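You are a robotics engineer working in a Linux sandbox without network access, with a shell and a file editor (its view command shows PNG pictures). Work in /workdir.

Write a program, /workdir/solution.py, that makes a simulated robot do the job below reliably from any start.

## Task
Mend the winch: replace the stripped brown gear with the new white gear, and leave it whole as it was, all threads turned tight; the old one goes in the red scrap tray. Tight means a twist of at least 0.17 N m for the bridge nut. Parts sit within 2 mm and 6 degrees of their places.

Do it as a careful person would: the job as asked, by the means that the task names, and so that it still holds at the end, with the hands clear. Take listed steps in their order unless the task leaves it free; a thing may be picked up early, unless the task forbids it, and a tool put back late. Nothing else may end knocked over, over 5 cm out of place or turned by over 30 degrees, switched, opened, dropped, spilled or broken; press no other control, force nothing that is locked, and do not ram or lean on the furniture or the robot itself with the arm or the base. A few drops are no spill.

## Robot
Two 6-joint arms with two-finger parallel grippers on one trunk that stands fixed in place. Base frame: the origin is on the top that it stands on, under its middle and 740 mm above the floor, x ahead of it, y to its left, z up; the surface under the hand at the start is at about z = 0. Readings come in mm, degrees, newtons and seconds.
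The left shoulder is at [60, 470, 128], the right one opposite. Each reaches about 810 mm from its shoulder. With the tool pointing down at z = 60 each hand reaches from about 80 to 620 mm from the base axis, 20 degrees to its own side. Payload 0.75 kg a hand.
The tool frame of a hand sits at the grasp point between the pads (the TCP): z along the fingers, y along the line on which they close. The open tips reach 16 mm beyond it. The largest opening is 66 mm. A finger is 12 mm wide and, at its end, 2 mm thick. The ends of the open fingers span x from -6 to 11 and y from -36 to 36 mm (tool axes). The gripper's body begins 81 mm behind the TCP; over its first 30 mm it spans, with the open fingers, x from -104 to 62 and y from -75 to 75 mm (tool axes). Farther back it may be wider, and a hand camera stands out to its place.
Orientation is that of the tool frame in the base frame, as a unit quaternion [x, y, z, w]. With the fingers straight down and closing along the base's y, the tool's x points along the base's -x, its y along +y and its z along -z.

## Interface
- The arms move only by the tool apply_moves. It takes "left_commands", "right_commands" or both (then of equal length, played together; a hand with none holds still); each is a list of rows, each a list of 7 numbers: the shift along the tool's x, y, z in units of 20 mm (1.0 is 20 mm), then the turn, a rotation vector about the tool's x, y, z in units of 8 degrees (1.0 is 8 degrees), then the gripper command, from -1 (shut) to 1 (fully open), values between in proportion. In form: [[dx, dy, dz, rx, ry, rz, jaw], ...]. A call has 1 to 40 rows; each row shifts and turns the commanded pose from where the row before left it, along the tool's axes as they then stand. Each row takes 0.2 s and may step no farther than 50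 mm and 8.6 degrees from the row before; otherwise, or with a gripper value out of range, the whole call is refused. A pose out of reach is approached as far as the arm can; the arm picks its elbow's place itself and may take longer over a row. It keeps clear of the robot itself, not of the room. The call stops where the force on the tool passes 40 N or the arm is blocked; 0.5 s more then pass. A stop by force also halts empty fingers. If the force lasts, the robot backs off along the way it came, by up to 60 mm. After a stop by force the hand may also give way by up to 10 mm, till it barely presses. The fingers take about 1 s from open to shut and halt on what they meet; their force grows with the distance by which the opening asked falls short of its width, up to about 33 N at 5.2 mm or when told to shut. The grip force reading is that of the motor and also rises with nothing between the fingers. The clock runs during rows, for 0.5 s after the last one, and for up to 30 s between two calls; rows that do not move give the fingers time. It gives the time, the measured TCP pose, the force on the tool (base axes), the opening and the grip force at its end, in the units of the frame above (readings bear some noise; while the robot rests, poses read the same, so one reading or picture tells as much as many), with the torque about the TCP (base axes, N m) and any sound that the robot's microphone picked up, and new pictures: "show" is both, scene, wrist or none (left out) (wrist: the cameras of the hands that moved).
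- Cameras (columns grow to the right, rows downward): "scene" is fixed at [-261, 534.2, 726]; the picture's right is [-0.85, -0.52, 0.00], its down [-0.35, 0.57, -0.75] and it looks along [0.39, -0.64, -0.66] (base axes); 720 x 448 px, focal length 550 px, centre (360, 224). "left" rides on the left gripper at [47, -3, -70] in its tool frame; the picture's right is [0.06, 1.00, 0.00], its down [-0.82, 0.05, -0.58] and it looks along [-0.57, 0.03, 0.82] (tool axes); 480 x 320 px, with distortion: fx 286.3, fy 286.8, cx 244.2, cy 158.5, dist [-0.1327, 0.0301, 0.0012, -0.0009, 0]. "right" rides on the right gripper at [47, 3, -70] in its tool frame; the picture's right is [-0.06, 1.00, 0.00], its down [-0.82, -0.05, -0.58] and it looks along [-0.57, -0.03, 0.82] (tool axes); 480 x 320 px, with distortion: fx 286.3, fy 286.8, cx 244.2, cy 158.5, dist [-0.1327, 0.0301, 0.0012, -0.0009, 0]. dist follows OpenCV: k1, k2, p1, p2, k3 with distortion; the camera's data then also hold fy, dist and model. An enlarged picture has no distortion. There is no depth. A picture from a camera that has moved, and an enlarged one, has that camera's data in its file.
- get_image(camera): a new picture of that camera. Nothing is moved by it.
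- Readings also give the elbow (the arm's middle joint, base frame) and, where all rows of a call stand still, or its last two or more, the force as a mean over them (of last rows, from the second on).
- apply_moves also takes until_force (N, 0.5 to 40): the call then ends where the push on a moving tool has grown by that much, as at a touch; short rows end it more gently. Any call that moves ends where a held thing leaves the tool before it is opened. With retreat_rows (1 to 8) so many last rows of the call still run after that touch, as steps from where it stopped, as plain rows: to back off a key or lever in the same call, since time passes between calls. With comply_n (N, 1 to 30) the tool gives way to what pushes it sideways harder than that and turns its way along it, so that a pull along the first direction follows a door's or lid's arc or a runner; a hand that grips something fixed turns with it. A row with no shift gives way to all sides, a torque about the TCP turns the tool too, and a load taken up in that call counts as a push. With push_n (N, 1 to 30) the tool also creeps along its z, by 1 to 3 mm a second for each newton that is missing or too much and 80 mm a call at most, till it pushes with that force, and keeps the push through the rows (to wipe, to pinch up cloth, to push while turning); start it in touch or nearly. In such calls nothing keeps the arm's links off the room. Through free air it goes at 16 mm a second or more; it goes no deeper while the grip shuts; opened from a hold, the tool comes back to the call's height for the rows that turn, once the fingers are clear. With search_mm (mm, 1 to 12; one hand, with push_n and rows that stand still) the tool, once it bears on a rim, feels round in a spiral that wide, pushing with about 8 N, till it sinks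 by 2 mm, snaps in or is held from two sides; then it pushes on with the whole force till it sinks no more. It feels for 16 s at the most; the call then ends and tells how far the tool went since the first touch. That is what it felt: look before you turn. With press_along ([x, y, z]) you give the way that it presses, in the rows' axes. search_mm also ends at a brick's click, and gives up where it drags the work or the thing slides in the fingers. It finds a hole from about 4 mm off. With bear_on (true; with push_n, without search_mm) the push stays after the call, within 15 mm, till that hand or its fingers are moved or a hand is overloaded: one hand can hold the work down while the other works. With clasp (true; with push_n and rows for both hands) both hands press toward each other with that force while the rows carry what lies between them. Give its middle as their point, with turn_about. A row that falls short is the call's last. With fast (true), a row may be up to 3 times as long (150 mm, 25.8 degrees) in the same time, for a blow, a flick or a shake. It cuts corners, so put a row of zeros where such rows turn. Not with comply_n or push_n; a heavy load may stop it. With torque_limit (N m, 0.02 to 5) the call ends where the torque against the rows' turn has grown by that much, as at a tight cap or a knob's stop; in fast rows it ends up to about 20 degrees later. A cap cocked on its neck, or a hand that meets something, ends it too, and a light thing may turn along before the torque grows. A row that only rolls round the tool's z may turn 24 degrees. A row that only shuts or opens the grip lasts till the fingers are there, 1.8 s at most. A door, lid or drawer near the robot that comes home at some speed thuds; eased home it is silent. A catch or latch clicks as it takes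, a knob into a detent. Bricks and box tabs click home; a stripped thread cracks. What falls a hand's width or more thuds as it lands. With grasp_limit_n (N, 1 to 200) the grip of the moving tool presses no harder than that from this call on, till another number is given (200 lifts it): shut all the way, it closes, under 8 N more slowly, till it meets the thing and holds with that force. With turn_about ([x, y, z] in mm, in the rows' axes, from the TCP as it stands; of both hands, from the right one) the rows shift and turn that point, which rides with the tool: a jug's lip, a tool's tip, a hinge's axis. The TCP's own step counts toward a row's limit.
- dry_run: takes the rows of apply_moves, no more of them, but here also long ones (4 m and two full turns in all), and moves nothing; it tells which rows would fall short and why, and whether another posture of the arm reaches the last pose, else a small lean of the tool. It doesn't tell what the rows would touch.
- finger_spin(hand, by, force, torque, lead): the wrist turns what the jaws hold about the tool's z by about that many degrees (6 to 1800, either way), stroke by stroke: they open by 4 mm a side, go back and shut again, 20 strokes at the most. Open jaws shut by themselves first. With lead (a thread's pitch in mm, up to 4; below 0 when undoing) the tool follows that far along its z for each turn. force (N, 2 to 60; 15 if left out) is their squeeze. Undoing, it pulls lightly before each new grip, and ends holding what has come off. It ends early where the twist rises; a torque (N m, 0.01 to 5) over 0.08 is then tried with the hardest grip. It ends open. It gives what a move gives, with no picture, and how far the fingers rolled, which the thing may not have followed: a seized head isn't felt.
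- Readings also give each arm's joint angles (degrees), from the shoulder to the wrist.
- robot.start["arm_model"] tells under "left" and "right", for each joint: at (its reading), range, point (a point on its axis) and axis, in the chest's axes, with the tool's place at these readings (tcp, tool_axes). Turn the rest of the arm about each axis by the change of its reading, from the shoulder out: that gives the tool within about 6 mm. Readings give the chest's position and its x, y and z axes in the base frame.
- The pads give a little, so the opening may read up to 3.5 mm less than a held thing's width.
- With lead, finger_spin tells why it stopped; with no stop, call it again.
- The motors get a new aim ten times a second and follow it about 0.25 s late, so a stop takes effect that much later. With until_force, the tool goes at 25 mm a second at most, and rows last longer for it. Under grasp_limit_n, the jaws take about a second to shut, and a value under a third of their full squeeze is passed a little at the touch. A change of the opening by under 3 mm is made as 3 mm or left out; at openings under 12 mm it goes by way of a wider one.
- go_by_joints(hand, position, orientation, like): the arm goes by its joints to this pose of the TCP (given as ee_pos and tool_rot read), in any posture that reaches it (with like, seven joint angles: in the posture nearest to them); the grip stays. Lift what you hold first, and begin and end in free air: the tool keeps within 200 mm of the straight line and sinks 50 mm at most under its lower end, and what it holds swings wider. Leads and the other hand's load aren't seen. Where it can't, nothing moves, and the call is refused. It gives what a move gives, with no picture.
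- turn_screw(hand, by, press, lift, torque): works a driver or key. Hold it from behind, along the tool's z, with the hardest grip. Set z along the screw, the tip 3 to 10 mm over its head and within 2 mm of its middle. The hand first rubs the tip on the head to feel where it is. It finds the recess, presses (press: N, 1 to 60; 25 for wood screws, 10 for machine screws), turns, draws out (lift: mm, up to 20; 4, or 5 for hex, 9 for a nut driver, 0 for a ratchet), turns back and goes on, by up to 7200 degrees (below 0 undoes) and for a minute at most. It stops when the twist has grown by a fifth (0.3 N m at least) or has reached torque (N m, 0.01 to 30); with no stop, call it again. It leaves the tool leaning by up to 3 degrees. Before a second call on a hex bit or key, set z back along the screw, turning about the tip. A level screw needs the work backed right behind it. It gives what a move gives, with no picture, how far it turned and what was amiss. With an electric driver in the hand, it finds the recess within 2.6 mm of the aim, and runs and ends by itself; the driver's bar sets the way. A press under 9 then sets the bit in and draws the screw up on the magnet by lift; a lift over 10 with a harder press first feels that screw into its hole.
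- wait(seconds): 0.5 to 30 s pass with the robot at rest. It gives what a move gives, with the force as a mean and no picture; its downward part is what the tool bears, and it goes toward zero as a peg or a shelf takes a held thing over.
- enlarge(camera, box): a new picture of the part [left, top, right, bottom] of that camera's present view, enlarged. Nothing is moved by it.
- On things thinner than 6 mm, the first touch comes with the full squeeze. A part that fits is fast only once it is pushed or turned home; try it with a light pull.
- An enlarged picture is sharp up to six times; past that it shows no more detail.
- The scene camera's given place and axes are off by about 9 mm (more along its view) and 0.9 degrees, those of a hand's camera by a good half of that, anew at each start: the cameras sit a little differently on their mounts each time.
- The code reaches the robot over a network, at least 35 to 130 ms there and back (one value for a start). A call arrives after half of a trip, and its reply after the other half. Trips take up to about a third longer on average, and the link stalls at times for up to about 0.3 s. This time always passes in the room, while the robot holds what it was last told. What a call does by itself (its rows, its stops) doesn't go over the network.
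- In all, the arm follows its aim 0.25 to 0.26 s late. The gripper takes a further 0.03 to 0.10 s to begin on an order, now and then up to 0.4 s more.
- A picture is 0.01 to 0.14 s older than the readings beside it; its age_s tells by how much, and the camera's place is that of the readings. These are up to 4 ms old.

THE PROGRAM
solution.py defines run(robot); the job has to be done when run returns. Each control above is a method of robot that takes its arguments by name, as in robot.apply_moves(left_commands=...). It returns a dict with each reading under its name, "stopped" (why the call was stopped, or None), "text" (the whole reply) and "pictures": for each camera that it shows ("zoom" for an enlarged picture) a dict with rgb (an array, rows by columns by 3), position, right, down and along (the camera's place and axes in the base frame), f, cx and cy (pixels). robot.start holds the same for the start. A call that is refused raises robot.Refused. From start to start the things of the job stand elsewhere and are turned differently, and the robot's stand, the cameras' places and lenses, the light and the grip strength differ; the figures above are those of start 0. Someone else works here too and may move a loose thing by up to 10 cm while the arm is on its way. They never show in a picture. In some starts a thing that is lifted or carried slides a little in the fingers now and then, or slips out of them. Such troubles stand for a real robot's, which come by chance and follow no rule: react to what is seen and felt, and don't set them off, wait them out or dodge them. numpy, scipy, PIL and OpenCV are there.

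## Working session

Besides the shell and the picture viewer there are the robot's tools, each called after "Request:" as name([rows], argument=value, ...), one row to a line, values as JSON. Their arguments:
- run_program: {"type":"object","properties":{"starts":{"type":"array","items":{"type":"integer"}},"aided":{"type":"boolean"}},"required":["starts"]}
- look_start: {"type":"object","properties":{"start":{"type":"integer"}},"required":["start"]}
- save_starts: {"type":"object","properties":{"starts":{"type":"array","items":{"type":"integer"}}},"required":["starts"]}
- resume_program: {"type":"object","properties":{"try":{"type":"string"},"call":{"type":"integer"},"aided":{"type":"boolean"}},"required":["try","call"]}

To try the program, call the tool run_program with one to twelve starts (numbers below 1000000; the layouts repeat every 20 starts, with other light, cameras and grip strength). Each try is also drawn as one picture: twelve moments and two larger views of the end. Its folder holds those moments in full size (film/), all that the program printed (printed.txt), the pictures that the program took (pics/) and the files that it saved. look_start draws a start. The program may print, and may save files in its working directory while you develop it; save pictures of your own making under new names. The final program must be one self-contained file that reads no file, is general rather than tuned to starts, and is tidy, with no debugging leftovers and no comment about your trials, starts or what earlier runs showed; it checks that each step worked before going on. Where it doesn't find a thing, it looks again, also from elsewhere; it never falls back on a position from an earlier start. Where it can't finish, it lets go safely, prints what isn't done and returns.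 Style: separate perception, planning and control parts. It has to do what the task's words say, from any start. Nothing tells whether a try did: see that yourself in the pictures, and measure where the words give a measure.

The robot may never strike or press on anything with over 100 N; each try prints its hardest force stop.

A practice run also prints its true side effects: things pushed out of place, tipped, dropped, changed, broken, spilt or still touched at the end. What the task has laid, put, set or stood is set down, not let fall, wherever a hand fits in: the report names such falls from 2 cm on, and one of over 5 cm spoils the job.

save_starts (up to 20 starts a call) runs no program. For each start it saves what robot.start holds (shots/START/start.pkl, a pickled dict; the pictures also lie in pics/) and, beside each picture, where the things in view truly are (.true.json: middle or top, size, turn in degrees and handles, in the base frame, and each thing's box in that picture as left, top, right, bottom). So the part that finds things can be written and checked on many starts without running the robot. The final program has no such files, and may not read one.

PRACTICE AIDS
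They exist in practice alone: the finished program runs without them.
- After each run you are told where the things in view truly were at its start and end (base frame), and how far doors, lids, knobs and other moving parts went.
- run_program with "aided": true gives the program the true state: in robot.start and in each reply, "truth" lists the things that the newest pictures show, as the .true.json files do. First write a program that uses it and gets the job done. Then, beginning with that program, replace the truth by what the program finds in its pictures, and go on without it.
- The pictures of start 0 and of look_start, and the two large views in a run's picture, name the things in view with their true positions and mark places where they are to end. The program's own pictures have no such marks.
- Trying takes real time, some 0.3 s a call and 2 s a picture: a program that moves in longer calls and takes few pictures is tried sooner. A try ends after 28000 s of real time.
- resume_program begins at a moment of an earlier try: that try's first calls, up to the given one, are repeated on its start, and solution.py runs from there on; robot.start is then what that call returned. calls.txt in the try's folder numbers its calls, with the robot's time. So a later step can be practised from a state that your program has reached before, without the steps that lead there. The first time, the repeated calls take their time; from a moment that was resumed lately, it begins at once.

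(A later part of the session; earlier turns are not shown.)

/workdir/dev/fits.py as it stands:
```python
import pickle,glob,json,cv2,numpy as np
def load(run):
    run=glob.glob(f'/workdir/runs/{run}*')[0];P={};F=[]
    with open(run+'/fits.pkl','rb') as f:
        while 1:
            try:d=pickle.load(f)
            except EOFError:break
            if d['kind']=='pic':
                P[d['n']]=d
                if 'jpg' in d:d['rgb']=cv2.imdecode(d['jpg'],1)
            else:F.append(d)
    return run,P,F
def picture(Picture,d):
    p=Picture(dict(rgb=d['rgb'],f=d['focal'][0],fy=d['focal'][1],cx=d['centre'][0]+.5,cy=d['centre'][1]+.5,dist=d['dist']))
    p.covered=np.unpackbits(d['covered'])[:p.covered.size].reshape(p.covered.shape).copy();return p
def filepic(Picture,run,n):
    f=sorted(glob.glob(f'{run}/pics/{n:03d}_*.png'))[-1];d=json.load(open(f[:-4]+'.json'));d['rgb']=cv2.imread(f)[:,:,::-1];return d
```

```bash
cd /workdir; cat src/80_hand* src/90_job*
```

```text
# ============================================================================
# Control: what a hand does with a part
# ============================================================================

class Hand:
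    """An arm that works by what its camera shows."""

    TIGHT = 0.28

    def __init__(self, arm, world):
        self.arm, self.world = arm, world
        self.wrist_friction = []

    def planner(self, part):
        return Planner(self.world, self.arm, part)

    def travel(self, target, **options):
        arm = self.arm
        if arm.strain(target) > arm.TOO_HARD or not arm.glide(*route(arm, target), **options):
            raise Setback(f"the {arm.side} arm does not get there")

    def back_off(self):
        """Rise from wherever a step has ended, letting go of what is gripped but not lifted."""
        arm = self.arm
        if not arm.held and arm.jaw == -1 and arm.opening > 5:
            arm.set_jaws(arm.opening + 20)
        if arm.tool[2, 3] < CRUISE - 10:
            arm.glide(shifted(arm.tool, (CRUISE - arm.tool[2, 3]) * EZ), step=6, free=False)

    def view_from(self, target):
        """Go to a pose with open jaws, and take a picture."""
        self.arm.jaw = 1.0
        self.travel(target, show="wrist")
        view = View(self.arm)
        if self.world.winch is not None:
            self.world.sight_winch(view, 0.7)
        return view

    def look(self, part=None):
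        """Correct the beliefs by a new picture. Tells whether it shows the winch, or a loose part where it was."""
        world, view = self.world, View(self.arm)
        held = not self.arm.held or world.sight_held(view)
        winch = world.sight_winch(view)
        return held and winch if part is None or part.fitted else world.sight_loose(view, part)

    def see(self, part):
        if not self.look(part):
            raise Setback(f"the {part.name} is not seen where it should be")

    def inspect(self, part, place):
        """Go over a place and tell whether the part is seen there: on its pins, standing loose or fallen over."""
        world, planner = self.world, self.planner(part)
        on_pins = apart(place, world.seat(part)) < 30
        view = self.view_from(planner.vantage(place, planner.yaws(world.winch if on_pins else place, on_pins)))
        height = world.height_on_pins(view, part) if on_pins else None
        part.fitted = height is not None
        if part.fitted:
            part.frame = shifted(world.seat(part), height * EZ)
            return True
        best = world.find_standing(view, part, place)
        for spot in world.coloured_spots(view, part):
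            if best[0] < world.SURE and arms_for([self.arm], spot):
                yaw = angles_of(planner.vantage(spot, planner.yaws(spot)))[0]
                views = [self.view_from(planner.vantage(spot, [yaw], aside)) for aside in (-55, 55, 0)]
                best = max(best, world.find_fallen(views, part, spot), key=lambda fit: fit[0])
        if best[0] > world.FOUND:
            part.frame = best[1]
        return best[0] > world.FOUND

    def line_up(self, target, tolerance, part):
        """Bring the tool to target(), which may change with what is seen."""
        arm = self.arm
        point, length = (part.in_hand[:3, 3], part.length) if arm.held else (TIP, 0)
        for attempt in range(10):
            arm.settle(target(), show="wrist")
            if not self.look(None if arm.held else part):
                raise Setback(f"the {part.name} is not seen where it should be")
            error = inverse(arm.tool) @ target()
            offset, turning = carry(error, point) - point, turn_of(error[:3, :3])
            miss = np.linalg.norm(offset[:2]) + np.radians(abs(turning[2])) * 0.35 * length
            if max(miss, 0.6 * np.linalg.norm(turning[:2])) < tolerance * (1 + 0.15 * attempt):
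                return
        raise Setback("the hand does not come to rest on its mark")

    def come_to(self, target, tolerance):
        """Settle on target by the readings alone."""
        for attempt in range(8):
            miss = twist_between(self.arm.tool, target)[:3]
            if np.abs(miss).max() < tolerance + 0.2 * attempt:
                return miss
            self.arm.settle(target)
        raise Setback("the hand does not come to rest on its mark")

    def lower(self, target, force, step, short=4):
        """Go down toward target until something is met, and tell whether that is less than short above it.

        A first stop may be only the joints' friction.
        """
        arm = self.arm
        for _ in range(3):
            if arm.glide(target, step=step, until_force=force, free=False) or arm.tool[2, 3] < target[2, 3] + short:
                return True
        return False

    def foot(self):
        """The frame of the part that is held."""
        return self.arm.tool @ self.arm.held.in_hand

    def take_hold(self, grasp):
        arm, part = self.arm, grasp.part
        arm.set_jaws(grasp.width + 22)
        if not part.fitted:
            self.travel(self.planner(part).vantage(part.frame, angles_of(grasp.axes)[:1]), show="wrist")
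            self.see(part)
        self.travel(grasp.tool(grasp.depth + 28), show="wrist")
        self.see(part)
        self.line_up(lambda: grasp.tool(grasp.depth), 1.2, part)
        if not self.lower(grasp.tool(0.7), 10, 4):
            raise Setback(f"the fingers meet something at the {part.name}")
        self.come_to(grasp.tool(0.7), 1.5)
        self.grip(grasp)

    def grip(self, grasp):
        arm, part = self.arm, grasp.part
        arm.set_jaws(0)
        if not -4.5 - 0.05 * grasp.width < arm.opening - grasp.width < 1.5:
            raise Setback(f"the fingers do not close on the {part.name}")
        part.in_hand = inverse(arm.tool) @ part.frame
        part.in_hand[1, 3] = 0
        part.gripped, arm.held_width = part.in_hand, arm.opening

    def lift(self, part):
        """Draw the part that is gripped straight up, off its pins."""
        arm, fitted = self.arm, part.fitted
        rise = max(part.clear - part.frame[2, 3], 0) * fitted + 12
        arm.held, part.fitted = part, False
        if not arm.glide(shifted(arm.tool, rise * EZ), step=4, free=False, show="wrist"):
            arm.held, part.fitted = None, fitted
            raise Setback(f"the {part.name} does not come up")
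        self.look()

    def pick_up(self, part, goal):
        if part.threaded and part.fitted:
            self.unscrew(part)
        else:
            self.take_hold(self.planner(part).grasp(goal))
        self.lift(part)

    def let_go(self, part):
        """Open the jaws and draw them back."""
        arm = self.arm
        arm.held = None
        arm.set_jaws(arm.opening + 22)
        arm.glide(arm.tool @ pose((0, 0, part.tips - part.height - 14)), step=6, free=False, show="wrist")

    def set_down(self, place):
        part, planner = self.arm.held, self.planner(self.arm.held)
        yaw = planner.best_yaw(place)[0]
        self.travel(planner.holding(shifted(place, 52 * EZ), yaw), show="wrist")
        self.look()
        down = planner.holding(place, yaw)
        if not (self.lower(shifted(down, 14 * EZ), 8, 5) and self.lower(shifted(down, -14 * EZ), 5, 2, short=22)):
            raise Setback(f"the {part.name} does not come to stand where it should")
        part.frame = part.footing(self.foot())
        self.let_go(part)
        self.see(part)

    def gap(self):
        """How high the part that is held is over its seat."""
        return self.foot()[2, 3] - self.arm.held.seat[2, 3]

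    def offer(self, yaw):
        """Line the part that is held up over its pins, and lower it until it meets something."""
        part, planner = self.arm.held, self.planner(self.arm.held)
        seat = self.world.seat(part)
        over = shifted(seat, (part.clear + 4 - part.seat[2, 3]) * EZ)
        self.travel(planner.holding(shifted(over, 12 * EZ), yaw), show="wrist")
        self.look()
        self.line_up(lambda: planner.holding(over, yaw), 0.5, part)
        self.press(planner.holding(seat, yaw), 5)

    def press(self, seated, force):
        self.arm.glide(shifted(seated, -6 * EZ), step=2.5, until_force=force, free=False, show="wrist")
        self.look()

    def work_home(self):
        """Turn the part to and fro under a light push until teeth, flats or holes meet."""
        arm, part = self.arm, self.arm.held
        for swing in part.swing * np.array([1, -2, 3, -4, 4, -4]):
            if self.gap() < 1.5 or (self.foot()[2, 3] > part.clear - 3 and part.name != "drum"):
                break
            arm.send([shifted(arm.aim, -4 * EZ)], rest=0)
            arm.roll(swing, -2, step=min(3, part.swing / 2), torque_limit=0.12)
            self.press(shifted(arm.tool, -self.gap() * EZ), 10)
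        return self.gap() < 1.5

    def slide_on(self):
        part = self.arm.held
        self.offer(self.planner(part).best_yaw(self.world.seat(part), on_pins=True)[0])
        if not self.work_home():
            raise Setback(f"the {part.name} does not go home")
        self.leave_fitted(part)

    def leave_fitted(self, part):
        """Let go of a part, and see that it sits in its place."""
        world = self.world
        part.frame, part.fitted = world.seat(part), True
        self.let_go(part)
        view = View(self.arm)
        world.sight_winch(view)
        height = world.height_on_pins(view, part)
        if height is None or height > 3:
            self.back_off()
            if not self.inspect(part, part.frame) or not part.fitted or part.frame[2, 3] > part.seat[2, 3] + 3:
                raise Setback(f"the {part.name} does not sit in its place")
            part.frame = world.seat(part)

    def comes_up(self):
        """Pull gently on what is gripped, and tell whether it follows."""
        arm = self.arm
        aim, height = arm.aim, arm.reading[2, 3]
        arm.send([shifted(aim, rise * EZ) for rise in (5, 10, 14)])
        if arm.reading[2, 3] - height > 3:
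            return True
        arm.send([aim])
        return False

    def regrip(self, grasp):
        """Open, turn the wrist back and take the nut anew."""
        arm, target = self.arm, grasp.tool()
        arm.set_jaws(48)
        arm.roll(arm.roll_at(target) - arm.roll_at(arm.tool))
        self.wrist_friction.append(abs(arm.moment[2]))
        miss = self.come_to(target, 2.2)
        arm.send([shifted(arm.aim, 0.3 * miss)], rest=0)
        self.grip(grasp)

    def spin(self, nut, angle, **options):
        """Turn the nut that is gripped, following its thread."""
        turned = self.arm.roll(angle, angle / 360 * PITCH, **options)
        nut.frame = shifted(nut.frame, turned / 360 * PITCH * EZ)

    def unscrew(self, nut):
        low, high = self.planner(nut).stroke()
        grasp = Grasp(nut, low)
        self.take_hold(grasp)
        while nut.frame[2, 3] < STUD_TOP + 4:
            self.spin(nut, high - low)
            if nut.frame[2, 3] > THREAD_TOP - 2 and self.comes_up():
                return
            self.regrip(grasp)
        raise Setback(f"the {nut.name} does not come off")

    def screw_on(self):
        """Set the nut that is held on its stud, and turn it down until it is tight."""
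        arm, nut = self.arm, self.arm.held
        low, high = self.planner(nut).stroke()
        self.start_nut(nut, low, high)
        grasp = Grasp(nut, high)
        while nut.frame[2, 3] > nut.seat[2, 3] - 3:
            self.regrip(grasp)
            near = nut.frame[2, 3] < nut.seat[2, 3] + 1.7
            self.spin(nut, low - high, step=8 if near else 22, torque_limit=0.1)
            if arm.stopped:
                if arm.roll_at(arm.tool) < -120:
                    self.regrip(grasp)
                if self.tighten(nut):
                    return self.leave_fitted(nut)
        raise Setback(f"the {nut.name} does not get tight")

    def start_nut(self, nut, low, high):
        """Turn the nut on the end of its stud until the thread holds it."""
        arm = self.arm
        self.offer(high)
        if not nut.square:
            raise Setback(f"the {nut.name} has tipped in the fingers")
        nut.frame = shifted(self.world.seat(nut), (THREAD_TOP - nut.seat[2, 3]) * EZ)
        arm.send([shifted(arm.aim, -3 * EZ)])
        self.spin(nut, low - high, step=10, torque_limit=0.12)
        if self.comes_up():
            raise Setback(f"the {nut.name} does not take its thread")
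        arm.held, nut.fitted = None, True

    def tighten(self, nut):
        """Turn on in small steps. Tells whether the twist, less the wrist's friction, got high enough."""
        friction, twists = np.median(self.wrist_friction), [0.0]
        for step in range(20):
            self.spin(nut, -2, rest=3)
            twists.append(self.arm.moment[2] - friction)
            if np.mean(twists[-2:]) > self.TIGHT:
                return True
            if step > 3 and max(twists) < 0.1:
                break
        return False


# ============================================================================
# The job
# ============================================================================

class Job:
    """The steps of the repair, with the hands taking turns."""

    TRIES, LOOKOUTS = 12, (230, 310, 160)

    def __init__(self, robot):
        self.arms = [Arm(robot, side) for side in ("left", "right")]
        self.world = World([arm.kinematics.shoulder for arm in self.arms])
        self.hands = {arm: Hand(arm, self.world) for arm in self.arms}
        self.busy = None

    def use(self, arm):
        """The hand of this arm, with the other one out of its way."""
        if self.busy not in (None, arm):
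            self.hands[self.busy].travel(lookout(self.busy))
        self.busy = arm
        return self.hands[arm]

    def hand_for(self, part, place, goal):
        """A hand that reaches place, and goal too if one does."""
        arms = arms_for(self.arms, place, goal) or arms_for(self.arms, place)
        if not arms:
            raise Setback(f"the {part.name} is out of reach")
        return self.use(arms[0])

    def overview(self, ahead):
        """Views of the whole table from both hands."""
        views = []
        for arm in self.arms:
            hand, own = self.use(arm), []
            for aside in (400, 260, 120):
                own.append(hand.view_from(lookout(arm, aside, ahead)))
                if not arm.calibrated:
                    self.world.calibrate(arm)
            if arm.table_tone is None:
                arm.table_tone = table_tone([view.picture for view in own])
            views += own
        return views

    def survey(self):
        """Find the winch, the tray, the free table and the new gear."""
        world, views = self.world, []
        for arm in sorted(self.arms, key=lambda arm: abs(arm.tool[1, 3])):
            world.calibrate(arm)
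            arm.glide(fingers_down(lookout(arm)[:3, 3], 0), lookout(arm))
        for ahead in self.LOOKOUTS:
            views += self.overview(ahead)
            if (world.winch is not None or world.find_winch(views)) and world.find_tray(views):
                world.map_table(views)
                return self.locate(world.parts["white gear"], views)
        raise Setback("the winch or the tray is not seen")

    def locate(self, part, views=None):
        """Look for a part where it is believed to be, and then all over the table."""
        world, believed, seat = self.world, part.frame, self.world.seat(part)
        for ahead in self.LOOKOUTS:
            if believed is not None and self.inspect(part, believed):
                return
            for score, place in world.likely_places(views or self.overview(ahead), part)[:3]:
                if score > 0.2 and self.inspect(part, place):
                    return
            if believed is not None and self.inspect(part, seat):
                return
            views = None
        raise Setback(f"the {part.name} is not found")

    def inspect(self, part, place):
        reached = arms_for(self.arms, place)
        return bool(reached) and self.hand_for(part, place, self.world.seat(part)).inspect(part, place)

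    def locate_tray(self):
        if not any(self.world.find_tray(self.overview(ahead)) for ahead in self.LOOKOUTS):
            raise Setback("the tray is not seen")

    def park(self, arms, near):
        """Set the part that is held down in reach of these arms. A place where that fails is not tried again."""
        hand, part = self.hands[self.busy], self.busy.held
        place = hand.planner(part).resting_place(arms, near)
        try:
            hand.set_down(place)
        except Setback:
            if self.busy.held:
                self.world.bare &= gap_to(CELLS, place, part.length, part.breadth) > 10
            raise

    def fetch(self, part, goal):
        """A hand that holds the part squarely and reaches goal. If need be, it is set down and taken anew."""
        for _ in range(4):
            hand = self.hand_for(part, part.frame, goal)
            hand.pick_up(part, goal)
            reaches = arms_for([hand.arm], goal)
            if reaches and part.square:
                return hand
            self.park(reaches or self.arms, goal)
        raise Setback(f"the {part.name} does not come to lie well in a hand")

    def take_off(self, part):
        seat = self.world.seat(part)
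        self.park([self.fetch(part, seat).arm], seat)

    def scrap(self, part):
        self.locate_tray()
        self.fetch(part, self.world.tray).set_down(shifted(self.world.tray, 4 * EZ))
        self.locate_tray()
        if gap_to(part.frame[:3, 3], self.world.tray, *TRAY) > -15:
            raise Setback(f"the {part.name} is not in the tray")

    def put_on(self, part):
        self.fetch(part, self.world.seat(part)).slide_on()

    def screw_on(self, nut):
        self.fetch(nut, self.world.seat(nut)).screw_on()

    def free_hand(self):
        """Rise, and set down what is still held."""
        self.hands[self.busy].back_off()
        if self.busy.held:
            self.park([self.busy], self.busy.tool)

    def attempt(self, step, part):
        """Do a step; after a setback, find the part anew and do the step again."""
        for count in range(self.TRIES):
            try:
                if count:
                    self.free_hand()
                    self.locate(part)
                return step(part)
            except Setback as setback:
                print(f"Setback: {setback}")
        raise Setback(f"the step with the {part.name} does not work")

    def withdraw(self):
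        """Take the hand away, empty."""
        for _ in range(3 * (self.busy is not None)):
            try:
                self.free_hand()
                return self.hands[self.busy].travel(lookout(self.busy))
            except Setback as setback:
                print(f"Setback: {setback}")


def run(robot):
    job = Job(robot)
    steps = [*((job.take_off, name) for name in ("drum", "far nut", "near nut", "bridge", "red gear", "green gear")),
             (job.scrap, "brown gear"),
             *((job.put_on, name) for name in ("white gear", "green gear", "red gear", "bridge")),
             (job.screw_on, "near nut"), (job.screw_on, "far nut"), (job.put_on, "drum")]
    try:
        job.survey()
        while steps:
            job.attempt(steps[0][0], job.world.parts[steps[0][1]])
            steps.pop(0)
        print("The winch is mended.")
    except (Setback, robot.Refused) as reason:
        print(f"Stopped: {reason}")
        print("Not done:", ", ".join(f"{step.__name__.replace('_', ' ')} the {name}" for step, name in steps))
    job.withdraw()
```

```bash
cd /workdir; cat dev/hooks.py dev/t_drop.py dev/t_bias.py dev/dr.sh dev/st.py dev/twin1.py dev/lib.py; ls runs | tail -20; df -h . | tail -1
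```

```text
# ---------------------------------------------------------------- development hooks
import pickle, time as _time
np.set_printoptions(precision=1, suppress=True, linewidth=220)
_LOG = open("log.txt", "w"); _N = [0]; _T0 = _time.time()
def log(*a):
    print(*a, file=_LOG, flush=True)
_take = Arm.take
def _logged_take(self, reply):
    _take(self, reply)
    if hasattr(self, "aim"):
        log(f"  [{reply['time_s']:.0f}] {self.side[0]} tool", self.tool[:3, 3], "tilt", turn_of(self.tool[:3, :3] @ fingers_down([0,0,0], yaw_of(self.tool) + 180)[:3, :3].T)[:2],
            f"yaw {wrapped(yaw_of(self.tool) + 180):.1f} lag", twist_between(self.aim, self.reading), "F", self.force, "M", np.array2string(self.moment, precision=2), "w", self.opening, reply[self.side + "_grip_force"], reply.get("stopped") or "",
            *[l for l in reply["text"].split("\n") if not l.startswith(("time_s", "left_", "right_", "chest", "right joints", "left joints", "stopped"))])
Arm.take = _logged_take
_fit = Fit.__init__
_FITS = open("fits.pkl", "wb")
def _logged_fit(self, picture, solids, guess, pivot, sigma, others=(), **k):
    _fit(self, picture, solids, guess, pivot, sigma, others, **k)
    import sys
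    who = sys._getframe(1).f_code.co_name
    if not hasattr(picture, "n"):
        picture.n = _N[0] = _N[0] + 1
        pickle.dump(dict(kind="pic", n=picture.n, jpg=cv2.imencode(".jpg", picture.rgb.astype(np.uint8), [cv2.IMWRITE_JPEG_QUALITY, 95, cv2.IMWRITE_JPEG_SAMPLING_FACTOR, cv2.IMWRITE_JPEG_SAMPLING_FACTOR_444])[1], focal=picture.focal, centre=picture.centre, dist=picture.distortion, covered=np.packbits(picture.covered)), _FITS)
    pickle.dump(dict(kind="fit", n=picture.n, who=who, guess=guess, pivot=pivot, sigma=self.sigma, frame=self.frame, support=self.support, pixels=self.outline.pixels, weight=getattr(self, "weight", None), others=[f for _, f in others], state=_STATE()), _FITS); _FITS.flush()
    log(f"    fit#{picture.n} {who} n={self.count} sup={self.support:.2f}", self.twist, "sd", np.array2string(np.sqrt(np.diag(self.covariance)), precision=2))
Fit.__init__ = _logged_fit
_JOB = []
def _STATE():
    if not _JOB: return None
    j = _JOB[0]
    return dict(parts={n: (p.frame, p.fitted, p.in_hand) for n, p in j.world.parts.items()}, winch=j.world.winch,
                arms={a.side: (a.tool, a.mount, a.reading, a.joints, a.opening, a.held and a.held.name) for a in j.arms})
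class _Robot:
    """Counts calls and keeps the newest truth."""
    def __init__(s, robot, n=0):
        s.r, s.n, s.start, s.Refused, s.truth = robot, n, robot.start, robot.Refused, {}
        s.note(robot.start)
    def note(s, reply):
        for t in reply.get("truth") or []:
            if "centre" in t:
                name = t["name"]
                if name == "bridge nut": name += str(sum(u["name"] == name for u in reply["truth"][:reply["truth"].index(t)]))
                old = s.truth.get(name)
                if old is None or np.linalg.norm(np.array(old["centre"]) - t["centre"]) > 0.5 or old.get("yaw") != t.get("yaw") or old.get("tilt") != t.get("tilt"):
                    log("      TRUTH", name, t["centre"], t.get("yaw"), t.get("tilt"))
                s.truth[name] = t
    def __getattr__(s, k):
        f = getattr(s.r, k)
        def g(**a):
            r = f(**a); s.n += 1; s.note(r); return r
        return g
def checkpoint(job, name):
    import copy
    robot = job.arms[0].robot
    log(f"CHECKPOINT {name} call {robot.n} real {_time.time() - _T0:.0f}s")
    def plain(o): return {k: v for k, v in o.__dict__.items() if k not in ("robot", "reply", "kinematics", "error", "lag", "held", "solids", "fixed", "parts", "corners")}
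    pickle.dump(dict(n=robot.n, start={k: robot.start[k] for k in ("arm_model", "chest position")}, world=plain(job.world), parts={n: plain(p) for n, p in job.world.parts.items()},
                     arms=[(plain(a), (a.error.__dict__, a.lag.__dict__), a.held and a.held.name) for a in job.arms], busy=job.busy and job.busy.side), open(f"cp_{name.replace(' ', '_')}.pkl", "wb"))
def restore(robot, path):
    d = pickle.load(open(path, "rb"))
    robot = _Robot(robot, d["n"]); start = dict(robot.start); start.update(d["start"])
    fake = dict(right=[1, 0, 0], down=[0, 1, 0], along=[0, 0, 1], position=[0, 0, 0])
    start["pictures"] = dict(left=fake, right=fake); robot.start = start
    job = Job(robot); job.world.__dict__.update(d["world"])
    for n, p in d["parts"].items(): job.world.parts[n].__dict__.update(p)
    for a, (plain, error, held) in zip(job.arms, d["arms"]):
        a.__dict__.update(plain); a.error.__dict__.update(error[0]); a.lag.__dict__.update(error[1]); a.held = held and job.world.parts[held]; a.reply = dict(a.reply, pictures={})
        if a.side == d["busy"]: job.busy = a
    return job
def _trace(cls, *names, after=None):
    for name in names:
        def wrap(f, name=name):
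            def g(self, *a, **k):
                if after is None: log("==", name, *[getattr(x, "name", "") for x in a])
                r = f(self, *a, **k)
                if after: after(self, r, *a)
                return r
            g.__name__ = name
            return g
        if hasattr(cls, name): setattr(cls, name, wrap(getattr(cls, name)))
_trace(Hand, "take_hold", "lift", "set_down", "unscrew", "offer", "slide_on", "start_nut", "tighten", "inspect", "back_off")
_trace(Job, "take_off", "scrap", "put_on", "screw_on", "locate", "overview")
_trace(Hand, "press", after=lambda s, r, *a: log("   gap", round(s.gap(), 1), (s.foot()[:3, 3] - s.world.seat(s.arm.held)[:3, 3])[:2], round(tilt_of(s.foot()), 1)))
_trace(Hand, "tighten", after=lambda s, r, nut: log("   tight", r, round(nut.frame[2, 3], 2), "friction", np.median(s.wrist_friction)))
_trace(Hand, "come_to", after=lambda s, r, *a: log("   miss", r))
_trace(World, "height_on_pins", after=lambda s, r, v, p: log("   fitted", p.name, r))
_trace(World, "fit_part", after=lambda s, r, v, p, *a: log("   merit", p.name, round(r[0], 2), r[1][:3, 3], round(tilt_of(r[1]), 1), round(yaw_of(r[1]))))
_trace(World, "fit_fallen", after=lambda s, r, v, p, *a: log("   fallen", p.name, len(v), round(r[0], 2), r[1][:3, 3], np.round(100 * r[1][:3, 2]), round(tilt_of(r[1]), 1)))
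_trace(Planner, "grasp", after=lambda s, r, *a: log("   grasp", s.part.name, angles_of(r.axes), r.point, r.width, round(s.awkwardness(r.tool(), r.width), 1)))
_trace(Planner, "resting_place", after=lambda s, r, arms, near: log("   rest", s.part.name, len(arms), r[:2, 3], round(yaw_of(r)), np.array(s.best_yaw(r))))
_bo = best_overlap
def best_overlap(*a):
    r = _bo(*a); log("   overlap", round(r[0], 2)); return r
_trace(World, "likely_places", after=lambda s, r, v, p: log("   places", p.name, len(v), [(round(a, 2), b[:2, 3]) for a, b in r[:4]]))
def _after_step(job, r, step, part):
    if _SCENE: job.arms[0].robot.get_image(camera="scene")
    checkpoint(job, step.__name__ + " " + part.name)
_trace(Job, "attempt", after=_after_step)
_trace(Job, "survey", after=lambda j, r: checkpoint(j, "survey"))
_SCENE = True
_setback = Setback.__init__
def _logged_setback(self, text):
    _setback(self, text); log("SETBACK", text)
    if _JOB:
        checkpoint(_JOB[0], f"setback{_JOB[0].arms[0].robot.n}")
Setback.__init__ = _logged_setback
_job = Job.__init__
def _logged_job(self, robot):
    _job(self, robot); _JOB[:] = [self]
Job.__init__ = _logged_job
_run = run
def run(robot):
    try: _run(_Robot(robot))
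    except Exception as e:
        import traceback; log(traceback.format_exc()); print("CRASH", repr(e)[:100])
_find_winch = World.find_winch
def _saved_find_winch(self, views):
    pickle.dump([dict(side=v.arm.side, rgb=v.picture.rgb.astype(np.uint8), focal=v.picture.focal, centre=v.picture.centre, dist=v.picture.distortion, covered=np.packbits(v.picture.covered), reading=v.reading, jacobian=v.jacobian, mount=v.arm.mount) for v in views], open("views.pkl", "wb"))
    return _find_winch(self, views)
World.find_winch = _saved_find_winch

_follow = Arm.follow
_FOL = open("follow.pkl", "wb")
def _logged_follow(self, legs, free=True, **k):
    before = self.reading
    ok = _follow(self, legs, free, **k)
    import sys
    pickle.dump(dict(side=self.side, who=sys._getframe(1).f_code.co_name, by=sys._getframe(2).f_code.co_name, before=before, goal=legs[-1][0], step=legs[-1][1], reading=self.reading, aim=self.aim, J=self.jacobian, lead=self.lead, ok=ok, free=free, k=k, t=self.reply["time_s"], F=self.force), _FOL); _FOL.flush()
    return ok
Arm.follow = _logged_follow


# ---------------------------------------------------------------- test: drop each part once on purpose
_RNG = np.random.default_rng(); _DROPPED = set(); _DROPS = None
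_set_down = Hand.set_down
def _dropping_set_down(self, place):
    arm = self.arm; part = arm.held
    if part.name not in _DROPPED and (_DROPS is None or part.name in _DROPS):
        _DROPPED.add(part.name)
        planner = self.planner(part); yaw = planner.best_yaw(place)[0]
        p = arm.tool[:3, 3] + _RNG.uniform(0.45, 1) * (place[:3, 3] - arm.tool[:3, 3])
        lean = (_RNG.uniform(-25, 25), _RNG.choice([-45, 35])) if not part.length else (0, _RNG.uniform(-10, 10))
        log("DROP", part.name, p, lean)
        self.travel(fingers_down(above(p, 150), yaw, *lean))
        arm.set_jaws(66)
        arm.held_width = 99
        arm.send([], rest=4)
    return _set_down(self, place)
Hand.set_down = _dropping_set_down
_send = Arm.send
def _quiet_send(self, *a, **k):
    try: return _send(self, *a, **k)
    except Setback:
        self.robot.get_image(camera="scene"); raise
Arm.send = _quiet_send


# ---------------------------------------------------------------- test: what the camera says of a nut on its thread
_spin = Hand.spin
def _seen_spin(self, nut, angle, **k):
    arm = self.arm
    if arm.held is None and angle < -100 and nut.frame[2, 3] > 84: _bias(self, nut, "on")
    r = _spin(self, nut, angle, **k)
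    if arm.held is None and angle > 100 and nut.frame[2, 3] > 84: _bias(self, nut, "off")
    return r
def _bias(self, nut, tag):
    arm = self.arm; keep = nut.in_hand, nut.gripped
    arm.held, nut.fitted = nut, False
    self.look()
    y = np.radians(angles_of(arm.tool)[0]); d = (self.foot()[:3, 3] - nut.frame[:3, 3])
    log("   BIAS", tag, nut.name, arm.side, round(np.degrees(y)), np.array2string(turn(-EZ * np.degrees(y)) @ d, precision=2))
    arm.held, nut.fitted = None, True; nut.in_hand, nut.gripped = keep
Hand.spin = _seen_spin
#!/bin/bash
grep -E "^DROP|SETBACK|fallen|   grasp|^== (inspect|overview)|TRUTH|BIAS|^Traceback" runs/$1*/log.txt | awk '/TRUTH/{t=$0;next} {if(t!="" && ($0 !~ /SETBACK .*slipped/)){print t};t="";print}' | cut -c1-130
"""summary of a batch of runs"""
import sys,glob,re,numpy as np
for r in sorted(glob.glob(f'/workdir/runs/{sys.argv[1]}*')):
    L=open(r+'/log.txt').read().split('\n');step='';ev=[];T={};t=0;held=None
    for l in L:
        m=re.match(r'== (take_off|scrap|put_on|screw_on) (.*)',l)
        if m:step=m.group(1)[:4]+' '+m.group(2).strip()
        m=re.match(r'  \[(\d+)\]',l)
        if m:t=int(m.group(1))
        if l.startswith('SETBACK'):ev.append(f'[{t}] {step}: {l[8:]}')
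        if l.startswith('Traceback'):ev.append('CRASH')
        m=re.match(r'\s+TRUTH (.*) \[(.*)\] (\S+) (\S+)',l)
        if m:T[m.group(1)]=np.array(eval(m.group(2))+(float(m.group(4)) if m.group(4)!='None' else 0,))
    print(r.split('/')[-1],t,open(r+'/printed.txt').read().strip().split('\n')[-1][:60]);
    for e in ev[:int(sys.argv[2]) if len(sys.argv)>2 else 6]:print('    ',e)
import sys;sys.path.insert(0,'/workdir/dev')
from off import *
run,P,F=load('030_start113')
flip=pose((0,0,18),turn(180*EX))
def nut(rc,rh,step=1.0):return [Cylinder(0,0,12.1,3.2,14.8,BLACK,step=1.5),Cylinder(0,0,rc,0,3.2,BLACK,"b",step),Cylinder(0,0,rh,-0.01,14.81+SKIN,(15,15,15),"tb",1.0)]
S=[]
for n in (34,35,36,37,62,63,64,65,201,202,203,211,212,213):
    f=max([f for f in F if f['n']==n and f['who']=='fit_part'],key=lambda f:f['support']*len(f['pixels']));S.append((picture(Picture,P[n]),f['frame'],n))
def own(f,i):
    w=f.weight[f.outline.owner==i];return np.mean(w>.15) if len(w) else np.nan
for rc,rh in((6.3,3.4),(6.6,3.7),(6.9,4.0),(7.2,4.3)):
    R=[]
    for p,fr,n in S:
        g=fr@flip;f=Fit(p,nut(rc,rh),g,g,[1,1,3,1,1,1]);R.append((own(f,1),own(f,2),f.weight[f.outline.owner==1].mean(),f.weight[f.outline.owner==2].mean()))
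    print(rc,rh,np.mean(R,0))
for p,fr,n in S:
    a,b=[Fit(p,nut(6.7,3.7),g,g,[2,2,3,1,1,1]) for g in(fr,fr@flip)];print(n,round(np.linalg.norm(fr[:3,3])),a.count,round(a.evidence),b.count,round(b.evidence),round(own(b,1),2),end=' | ')
print()
for r in ('028_start113','028_start121','030_start113'):
    run,P,F=load(r);cp=checkpoint(r,'survey')
    for f in F:
        if f['who']!='fit_part' or r[:3]=='030':continue
        w=world_of(cp,f['state']);v=view_of(cp,P,f);g=inverse(v.lens)@f['guess']
        if not [p for p in w.parts.values() if p.threaded and p.frame is not None and apart(p.frame,g)<1e-3]:continue
        fr=f['frame'];a,b=[Fit(v.picture,nut(6.7,3.7),g,g,[2,2,3,1,1,1]) for g in(fr,fr@flip)];print(f['n'],round(np.linalg.norm(fr[:3,3])),a.count,round(a.evidence),b.count,round(b.evidence),round(own(b,1),2),end=' | ')
import glob,pickle,sys,os
src=''.join(open(f).read() for f in sorted(glob.glob('/workdir/src/[0-8]*.py')))
exec(compile(src,'/workdir/src/all','exec'),globals())
from mont import mont
np.set_printoptions(precision=2,suppress=True,linewidth=200)
def draw(pic,outs,z=1,cols=((255,0,255),(0,255,255),(0,255,0),(255,128,0))):
    im=cv2.resize(pic.rgb.astype(np.uint8),None,fx=z,fy=z,interpolation=cv2.INTER_CUBIC)
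    cov=cv2.resize(pic.covered,None,fx=z,fy=z,interpolation=cv2.INTER_NEAREST)
    cs,_=cv2.findContours(cov,cv2.RETR_LIST,cv2.CHAIN_APPROX_NONE);cv2.drawContours(im,cs,-1,(90,90,200),1)
    for k,o in enumerate(outs):
        for p in (o.pixels if hasattr(o,'pixels') else o):
            q=(p+.5)*z-.5
            cv2.circle(im,(int(round(q[0]*8)),int(round(q[1]*8))),6,cols[k%len(cols)],-1,cv2.LINE_AA,3)
    return im
def log(*a):pass
027_start113
028_start112
028_start113
028_start114
028_start115
028_start116
028_start117
028_start118
028_start119
028_start120
028_start121
028_start122
028_start123
029_start106
029_start112
029_start113
029_start121
030_start113
030_start121
030_start123
/dev/vda        252G  3.2G   78G   4% /
```

```bash
cd /workdir; cat dev/off.py dev/crop.py; dev/dr.sh 030_start113 | head -120
```

```text
"""rebuild worlds and views from logged runs"""
import sys;sys.path.insert(0,'/workdir/dev')
from lib import *
from fits import *
class FakeArm: pass
def checkpoint(run,name): return pickle.load(open(glob.glob(f'/workdir/runs/{run}*')[0]+f'/cp_{name}.pkl','rb'))
class FakeView(View):
    def __init__(s,pic,tool,mount,tone):
        s.picture,s._tool,s.held,s.classes=pic,tool,[],None
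        s.arm=FakeArm();s.arm.mount,s.arm.table_tone=mount,tone
    tool=property(lambda s:s._tool)
def world_of(cp,state=None):
    w=World([np.array([60,470,128.]),np.array([60,-470,128.])]);w.__dict__.update(cp['world'])
    for n,p in cp['parts'].items():
        for k in ('frame','fitted','gripped','in_hand'):setattr(w.parts[n],k,p[k])
    if state:
        for n,(f,fit,ih) in state['parts'].items():w.parts[n].frame,w.parts[n].fitted,w.parts[n].in_hand=f,fit,ih
    return w
def view_of(cp,P,f):
    st=f['state'];lens=f['others'][0]@inverse(st['winch'])
    side=min(st['arms'],key=lambda s:np.abs(st['arms'][s][1]@inverse(st['arms'][s][0])-lens).max())
    tone=[a[0]['table_tone'] for a in cp['arms'] if a[0]['side']==side][0]
    return FakeView(picture(Picture,P[f['n']]),st['arms'][side][0],st['arms'][side][1],tone)
"""crop.py RUN:n[:who-index] ... : enlarged crops round the fits of pictures"""
import sys;sys.path.insert(0,'/workdir/dev')
from lib import *
from fits import *
I=[];C={};half=int(os.environ.get('H',60));z=int(os.environ.get('Z',3))
for a in sys.argv[1:]:
    r,n,*k=a.split(':');n=int(n)
    if r not in C:C[r]=load(r)
    run,P,F=C[r];p=picture(Picture,P[n]);fs=[f for f in F if f['n']==n and f['who'] not in('sight_winch','calibrate')]
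    f=fs[int(k[0])] if k else max(fs,key=lambda f:f['support']*len(f['pixels']));c=np.clip(p.project(carry(f['frame'],(0,0,7))).astype(int),half,p.size-half)
    p.rgb=255*(p.rgb/255)**float(os.environ.get('G',1))
    im=draw(p,[f['pixels']] if os.environ.get('O') else [],z)[(c[1]-half)*z:(c[1]+half)*z,(c[0]-half)*z:(c[0]+half)*z].copy();cv2.putText(im,a[-9:],(4,16),0,.5,(255,0,255),1);I.append(im)
mont(I,'/workdir/pics/m.png',max(1,1500//I[0].shape[1]))
      TRUTH leaflet [652.0, -124.0, 133.0] -91.0 0
== overview 
== inspect white gear 
   grasp drum [89.9  0.   0. ] [0 0 8] 38 0.9
      TRUTH winch drum [335.0, -90.0, 115.0] -89.0 0
DROP drum [ 252.5 -182.    29. ] (24.925347470897144, np.int64(-45))
SETBACK the drum slipped out of the fingers
== inspect drum 
== overview 
== inspect drum 
   grasp drum [79.6  0.   0. ] [0 0 8] 38 0.2
      TRUTH bridge nut1 [335.0, -136.0, 92.0] 155.0 0
   BIAS off far nut right 170 [0.48 0.21 0.19]
      TRUTH bridge nut1 [335.0, -136.0, 93.0] 35.0 0
   BIAS off far nut right 170 [ 1.11  0.45 -0.68]
      TRUTH bridge nut1 [335.0, -136.0, 93.0] -85.0 0
   BIAS off far nut right 170 [ 1.3   0.09 -1.07]
      TRUTH bridge nut1 [335.0, -136.0, 94.0] 155.0 3
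   BIAS off far nut right 170 [ 0.26  0.42 -0.38]
      TRUTH bridge nut1 [336.0, -141.0, 114.0] 155.0 4
DROP far nut [ 305.3 -201.4   62.1] (17.479738167415157, np.int64(-45))
SETBACK the far nut slipped out of the fingers
== inspect far nut 
   grasp far nut [65.7  0.   0. ] [0.  0.  5.5] 25 1.7
      TRUTH bridge nut0 [335.0, 36.0, 92.0] 137.0 0
   BIAS off near nut left 62 [ 0.22 -0.07 -0.94]
      TRUTH bridge nut0 [335.0, 36.0, 93.0] 17.0 0
   BIAS off near nut left 62 [ 0.11 -0.05 -0.7 ]
      TRUTH bridge nut0 [335.0, 36.0, 93.0] -103.0 0
   BIAS off near nut left 62 [ 0.23 -0.02 -0.9 ]
      TRUTH bridge nut0 [335.0, 36.0, 94.0] 137.0 1
   BIAS off near nut left 62 [ 0.18  0.21 -1.26]
      TRUTH bridge nut0 [334.0, 40.0, 116.0] 137.0 1
DROP near nut [283.6 122.2  32.5] (-9.970986845841374, np.int64(35))
SETBACK the near nut slipped out of the fingers
== inspect near nut 
   fallen near nut 3 0.51 [350.6  48.9  17.4] [  4.  -6. 100.] 4.3
   fallen near nut 3 0.41 [369.6 131.   26.8] [  5.  98. -22.] 102.4
== overview 
== inspect near nut 
   grasp near nut [-61.4   0.    0. ] [0.  0.  5.5] 25 0.1
      TRUTH bridge nut0 [262.0, 155.0, 8.0] 77.0 179
   grasp bridge [89.9  0.   0. ] [0.  0.  1.5] 30 0.9
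DROP bridge [ 207.8 -163.3   33.5] (0, -3.264896040149141)
SETBACK the bridge slipped out of the fingers
== inspect bridge 
   grasp bridge [88.5  0.   0. ] [0.  0.  1.5] 30 0.5
SETBACK the bridge slipped out of the fingers
== inspect bridge 
   grasp bridge [82.1  0.   0. ] [0.  0.  1.5] 30 0.3
   grasp red gear [89.9  0.   0. ] [ 0  0 11] 22 0.9
DROP red gear [ 278.8 -276.8   25.4] (-6.324181718234367, np.int64(-45))
SETBACK the red gear slipped out of the fingers
== inspect red gear 
   grasp red gear [32.5  0.   0. ] [ 0  0 11] 22 0.1
   grasp green gear [89.9  0.   0. ] [ 0  0 23] 14 0.9
SETBACK the green gear slipped out of the fingers
== inspect green gear 
   grasp green gear [89.9  0.   0. ] [ 0  0 23] 14 0.9
DROP green gear [276.  -77.7  51.3] (18.334472659979994, np.int64(35))
SETBACK the right arm does not get there
== inspect green gear 
   grasp green gear [86.1  0.   0. ] [ 0  0 23] 14 0.2
SETBACK the fingers do not close on the green gear
== inspect green gear 
   fallen green gear 3 1.06 [  76.3 -229.6    0.6] [ 19. -15.  97.] 14.1
   grasp green gear [56.2 14.1 -0.8] [ 0  0 23] 14 0.3
   fallen green gear 1 1.07 [  77.7 -230.6    0.8] [ 19. -15.  97.] 14.1
   fallen green gear 1 1.02 [  76.3 -231.9   -0. ] [ 19. -11.  98.] 12.7
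   fallen green gear 1 1.03 [  76.5 -231.5   -1.8] [17. -9. 98.] 11.0
== overview 
   grasp brown gear [89.9  0.   0. ] [ 0  0 24] 14 0.8
DROP brown gear [260.6  -5.1  60.4] (1.0347030781412627, np.int64(35))
SETBACK the right arm does not get there
== inspect brown gear 
== overview 
   grasp brown gear [102.   0.   0.] [ 0  0 24] 14 0.3
   grasp brown gear [-79.4   0.    0. ] [ 0  0 24] 14 0.0
== overview 
   grasp white gear [82.3  0.   0. ] [ 0  0 24] 14 1.2
   grasp green gear [85.6  0.   0. ] [ 0  0 23] 14 0.2
   grasp red gear [33.7  0.   0. ] [ 0  0 11] 22 0.2
   grasp bridge [90.  0.  0.] [0.  0.  1.5] 30 0.4
   grasp near nut [-57.   0.   0.] [0.  0.  5.5] 25 0.0
SETBACK the near nut does not take its thread
== inspect near nut 
   grasp near nut [-57.   0.   0.] [0.  0.  5.5] 25 1.9
SETBACK the near nut does not take its thread
== inspect near nut 
   grasp near nut [-57.1   0.    0. ] [0.  0.  5.5] 25 1.7
SETBACK the near nut does not take its thread
== inspect near nut 
   grasp near nut [-57.   0.   0.] [0.  0.  5.5] 25 2.0
SETBACK the near nut does not take its thread
== inspect near nut 
   grasp near nut [-57.2   0.    0. ] [0.  0.  5.5] 25 0.1
SETBACK the near nut does not take its thread
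== inspect near nut 
   grasp near nut [-57.   0.   0.] [0.  0.  5.5] 25 2.1
SETBACK the near nut does not take its thread
== inspect near nut 
   grasp near nut [-57.2   0.    0. ] [0.  0.  5.5] 25 2.3
SETBACK the near nut does not take its thread
== inspect near nut 
   grasp near nut [-57.   0.   0.] [0.  0.  5.5] 25 0.1
SETBACK the near nut does not take its thread
== inspect near nut 
   grasp near nut [-57.1   0.    0. ] [0.  0.  5.5] 25 2.6
SETBACK the near nut does not take its thread
== inspect near nut 
   grasp near nut [-57.1   0.    0. ] [0.  0.  5.5] 25 2.6
SETBACK the near nut does not take its thread
== inspect near nut 
   grasp near nut [-57.   0.   0.] [0.  0.  5.5] 25 2.8
SETBACK the near nut does not take its thread
== inspect near nut 
   grasp near nut [-57.3   0.    0. ] [0.  0.  5.5] 25 2.9
SETBACK the near nut does not take its thread
SETBACK the step with the near nut does not work
```

```bash
cd /workdir; dev/dr.sh 030_start121 | grep -v BIAS | head -60; echo; dev/dr.sh 030_start123 | grep -v BIAS | head -70
```

```text
      TRUTH red scrap tray [360.0, 175.0, 14.0] -55.0 0
== overview 
== inspect white gear 
   grasp drum [90.1  0.   0. ] [0 0 8] 38 0.8
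      TRUTH winch drum [187.0, -139.0, 117.0] -90.0 1
DROP drum [ 132.9 -180.5   70.6] (17.955337766099447, np.int64(35))
SETBACK the drum slipped out of the fingers
== inspect drum 
== overview 
== inspect drum 
== inspect drum 
== overview 
== inspect drum 
== inspect drum 
== overview 
== inspect drum 
SETBACK the drum is not found
== inspect drum 
== overview 
== inspect drum 
== inspect drum 
== overview 
== inspect drum 
== inspect drum 
== overview 
== inspect drum 
SETBACK the drum is not found
== inspect drum 
== overview 
== inspect drum 
== inspect drum 
== overview 
== inspect drum 
== inspect drum 
== overview 
== inspect drum 
SETBACK the drum is not found
== inspect drum 
== overview 
== inspect drum 
== inspect drum 
== overview 
== inspect drum 
== inspect drum 
== overview 
== inspect drum 
SETBACK the drum is not found
== inspect drum 
== overview 
== inspect drum 
== inspect drum 
== overview 
== inspect drum 
== inspect drum 
== overview 
== inspect drum 
SETBACK the drum is not found
== inspect drum 
== overview 
== inspect drum 

      TRUTH red scrap tray [293.0, 222.0, 14.0] -90.0 0
== overview 
== inspect white gear 
   grasp drum [89.5  0.   0. ] [0 0 8] 38 0.7
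      TRUTH winch drum [237.0, -89.0, 117.0] -90.0 1
DROP drum [ 152. -245.    0.] (4.8719327881833685, np.int64(-45))
SETBACK the drum slipped out of the fingers
== inspect drum 
   grasp drum [73.8  0.   0. ] [0 0 8] 38 0.1
      TRUTH bridge nut1 [235.0, -136.0, 92.0] 138.0 0
      TRUTH bridge nut1 [235.0, -136.0, 93.0] 18.0 0
      TRUTH bridge nut1 [235.0, -136.0, 93.0] -102.0 0
      TRUTH bridge nut1 [235.0, -136.0, 95.0] 137.0 2
      TRUTH bridge nut1 [237.0, -137.0, 120.0] 138.0 3
DROP far nut [ 148.5 -173.7   38.3] (2.473363773871494, np.int64(-45))
SETBACK the far nut slipped out of the fingers
== inspect far nut 
   grasp far nut [13.6  0.   0. ] [0.  0.  5.5] 25 1.9
SETBACK the far nut is not seen where it should be
== inspect far nut 
   fallen far nut 3 0.98 [177.2 -71.3   4.8] [17. 69. 71.] 44.9
   grasp far nut [ 51.8 -22.2   0.1] [0.  0.  7.5] 25 8.7
   fallen far nut 1 0.94 [178.  -71.3   3.9] [12. 70. 70.] 45.4
   fallen far nut 1 0.7 [181.3 -70.8   4.3] [12. 70. 70.] 45.4
   fallen far nut 1 0.65 [184.4 -71.5   5.3] [12. 70. 70.] 45.4
SETBACK the far nut is not seen where it should be
== inspect far nut 
   fallen far nut 3 0.95 [180.  -59.3  16.1] [-14. -63. -76.] 139.5
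   grasp far nut [13.6  0.   0. ] [0.  0.  5.5] 25 1.9
SETBACK the far nut is not seen where it should be
== inspect far nut 
   grasp far nut [28.6  0.   0. ] [0.  0.  5.5] 25 1.5
      TRUTH red gear [235.0, -90.0, 72.0] -93.0 0
SETBACK the far nut is not seen where it should be
      TRUTH red gear [235.0, -90.0, 72.0] -92.0 0
== inspect far nut 
   grasp far nut [13.6  0.   0. ] [0.  0.  5.5] 25 1.9
SETBACK the far nut is not seen where it should be
== inspect far nut 
   grasp far nut [13.6  0.   0. ] [0.  0.  5.5] 25 1.9
SETBACK the far nut is not seen where it should be
== inspect far nut 
   fallen far nut 3 0.97 [177.4 -71.4   4.6] [16. 68. 71.] 44.4
   grasp far nut [ 51.6 -22.3  -0.6] [0.  0.  7.5] 25 8.9
   fallen far nut 1 0.94 [177.9 -71.3   4. ] [11. 70. 70.] 45.2
   fallen far nut 1 0.7 [181.1 -71.    4.5] [11. 70. 70.] 45.2
   fallen far nut 1 0.64 [183.6 -71.8   6. ] [11. 70. 70.] 45.2
SETBACK the far nut is not seen where it should be
== inspect far nut 
   grasp far nut [13.6  0.   0. ] [0.  0.  5.5] 25 1.9
SETBACK the far nut is not seen where it should be
== inspect far nut 
   grasp far nut [28.6  0.   0. ] [0.  0.  5.5] 25 1.5
SETBACK the far nut is not seen where it should be
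      TRUTH red gear [235.0, -90.0, 72.0] -90.0 0
== inspect far nut 
   fallen far nut 3 1.15 [176.2 -73.7   9.8] [29. 96.  0.] 89.9
   grasp far nut [ 73.3 -29.8   9.8] [0.  0.  7.5] 25 11.7
   fallen far nut 1 1.16 [176.3 -73.7   9.5] [28. 96.  0.] 90.0
   fallen far nut 1 0.95 [176.8 -74.8  11.4] [28. 96. -1.] 90.6
   fallen far nut 1 0.72 [179.8 -74.8  12.8] [28. 96. -1.] 90.6
   fallen far nut 1 0.68 [179.3 -73.9  14. ] [28. 96. -1.] 90.6
SETBACK the far nut is not seen where it should be
== inspect far nut 
   fallen far nut 3 1.16 [181.2 -56.9  10.2] [-28. -96.   2.] 89.1
   grasp far nut [-105.7   29.9   19. ] [0.  0.  7.5] 25 14.4
SETBACK the right arm does not get there
SETBACK the step with the far nut does not work
```

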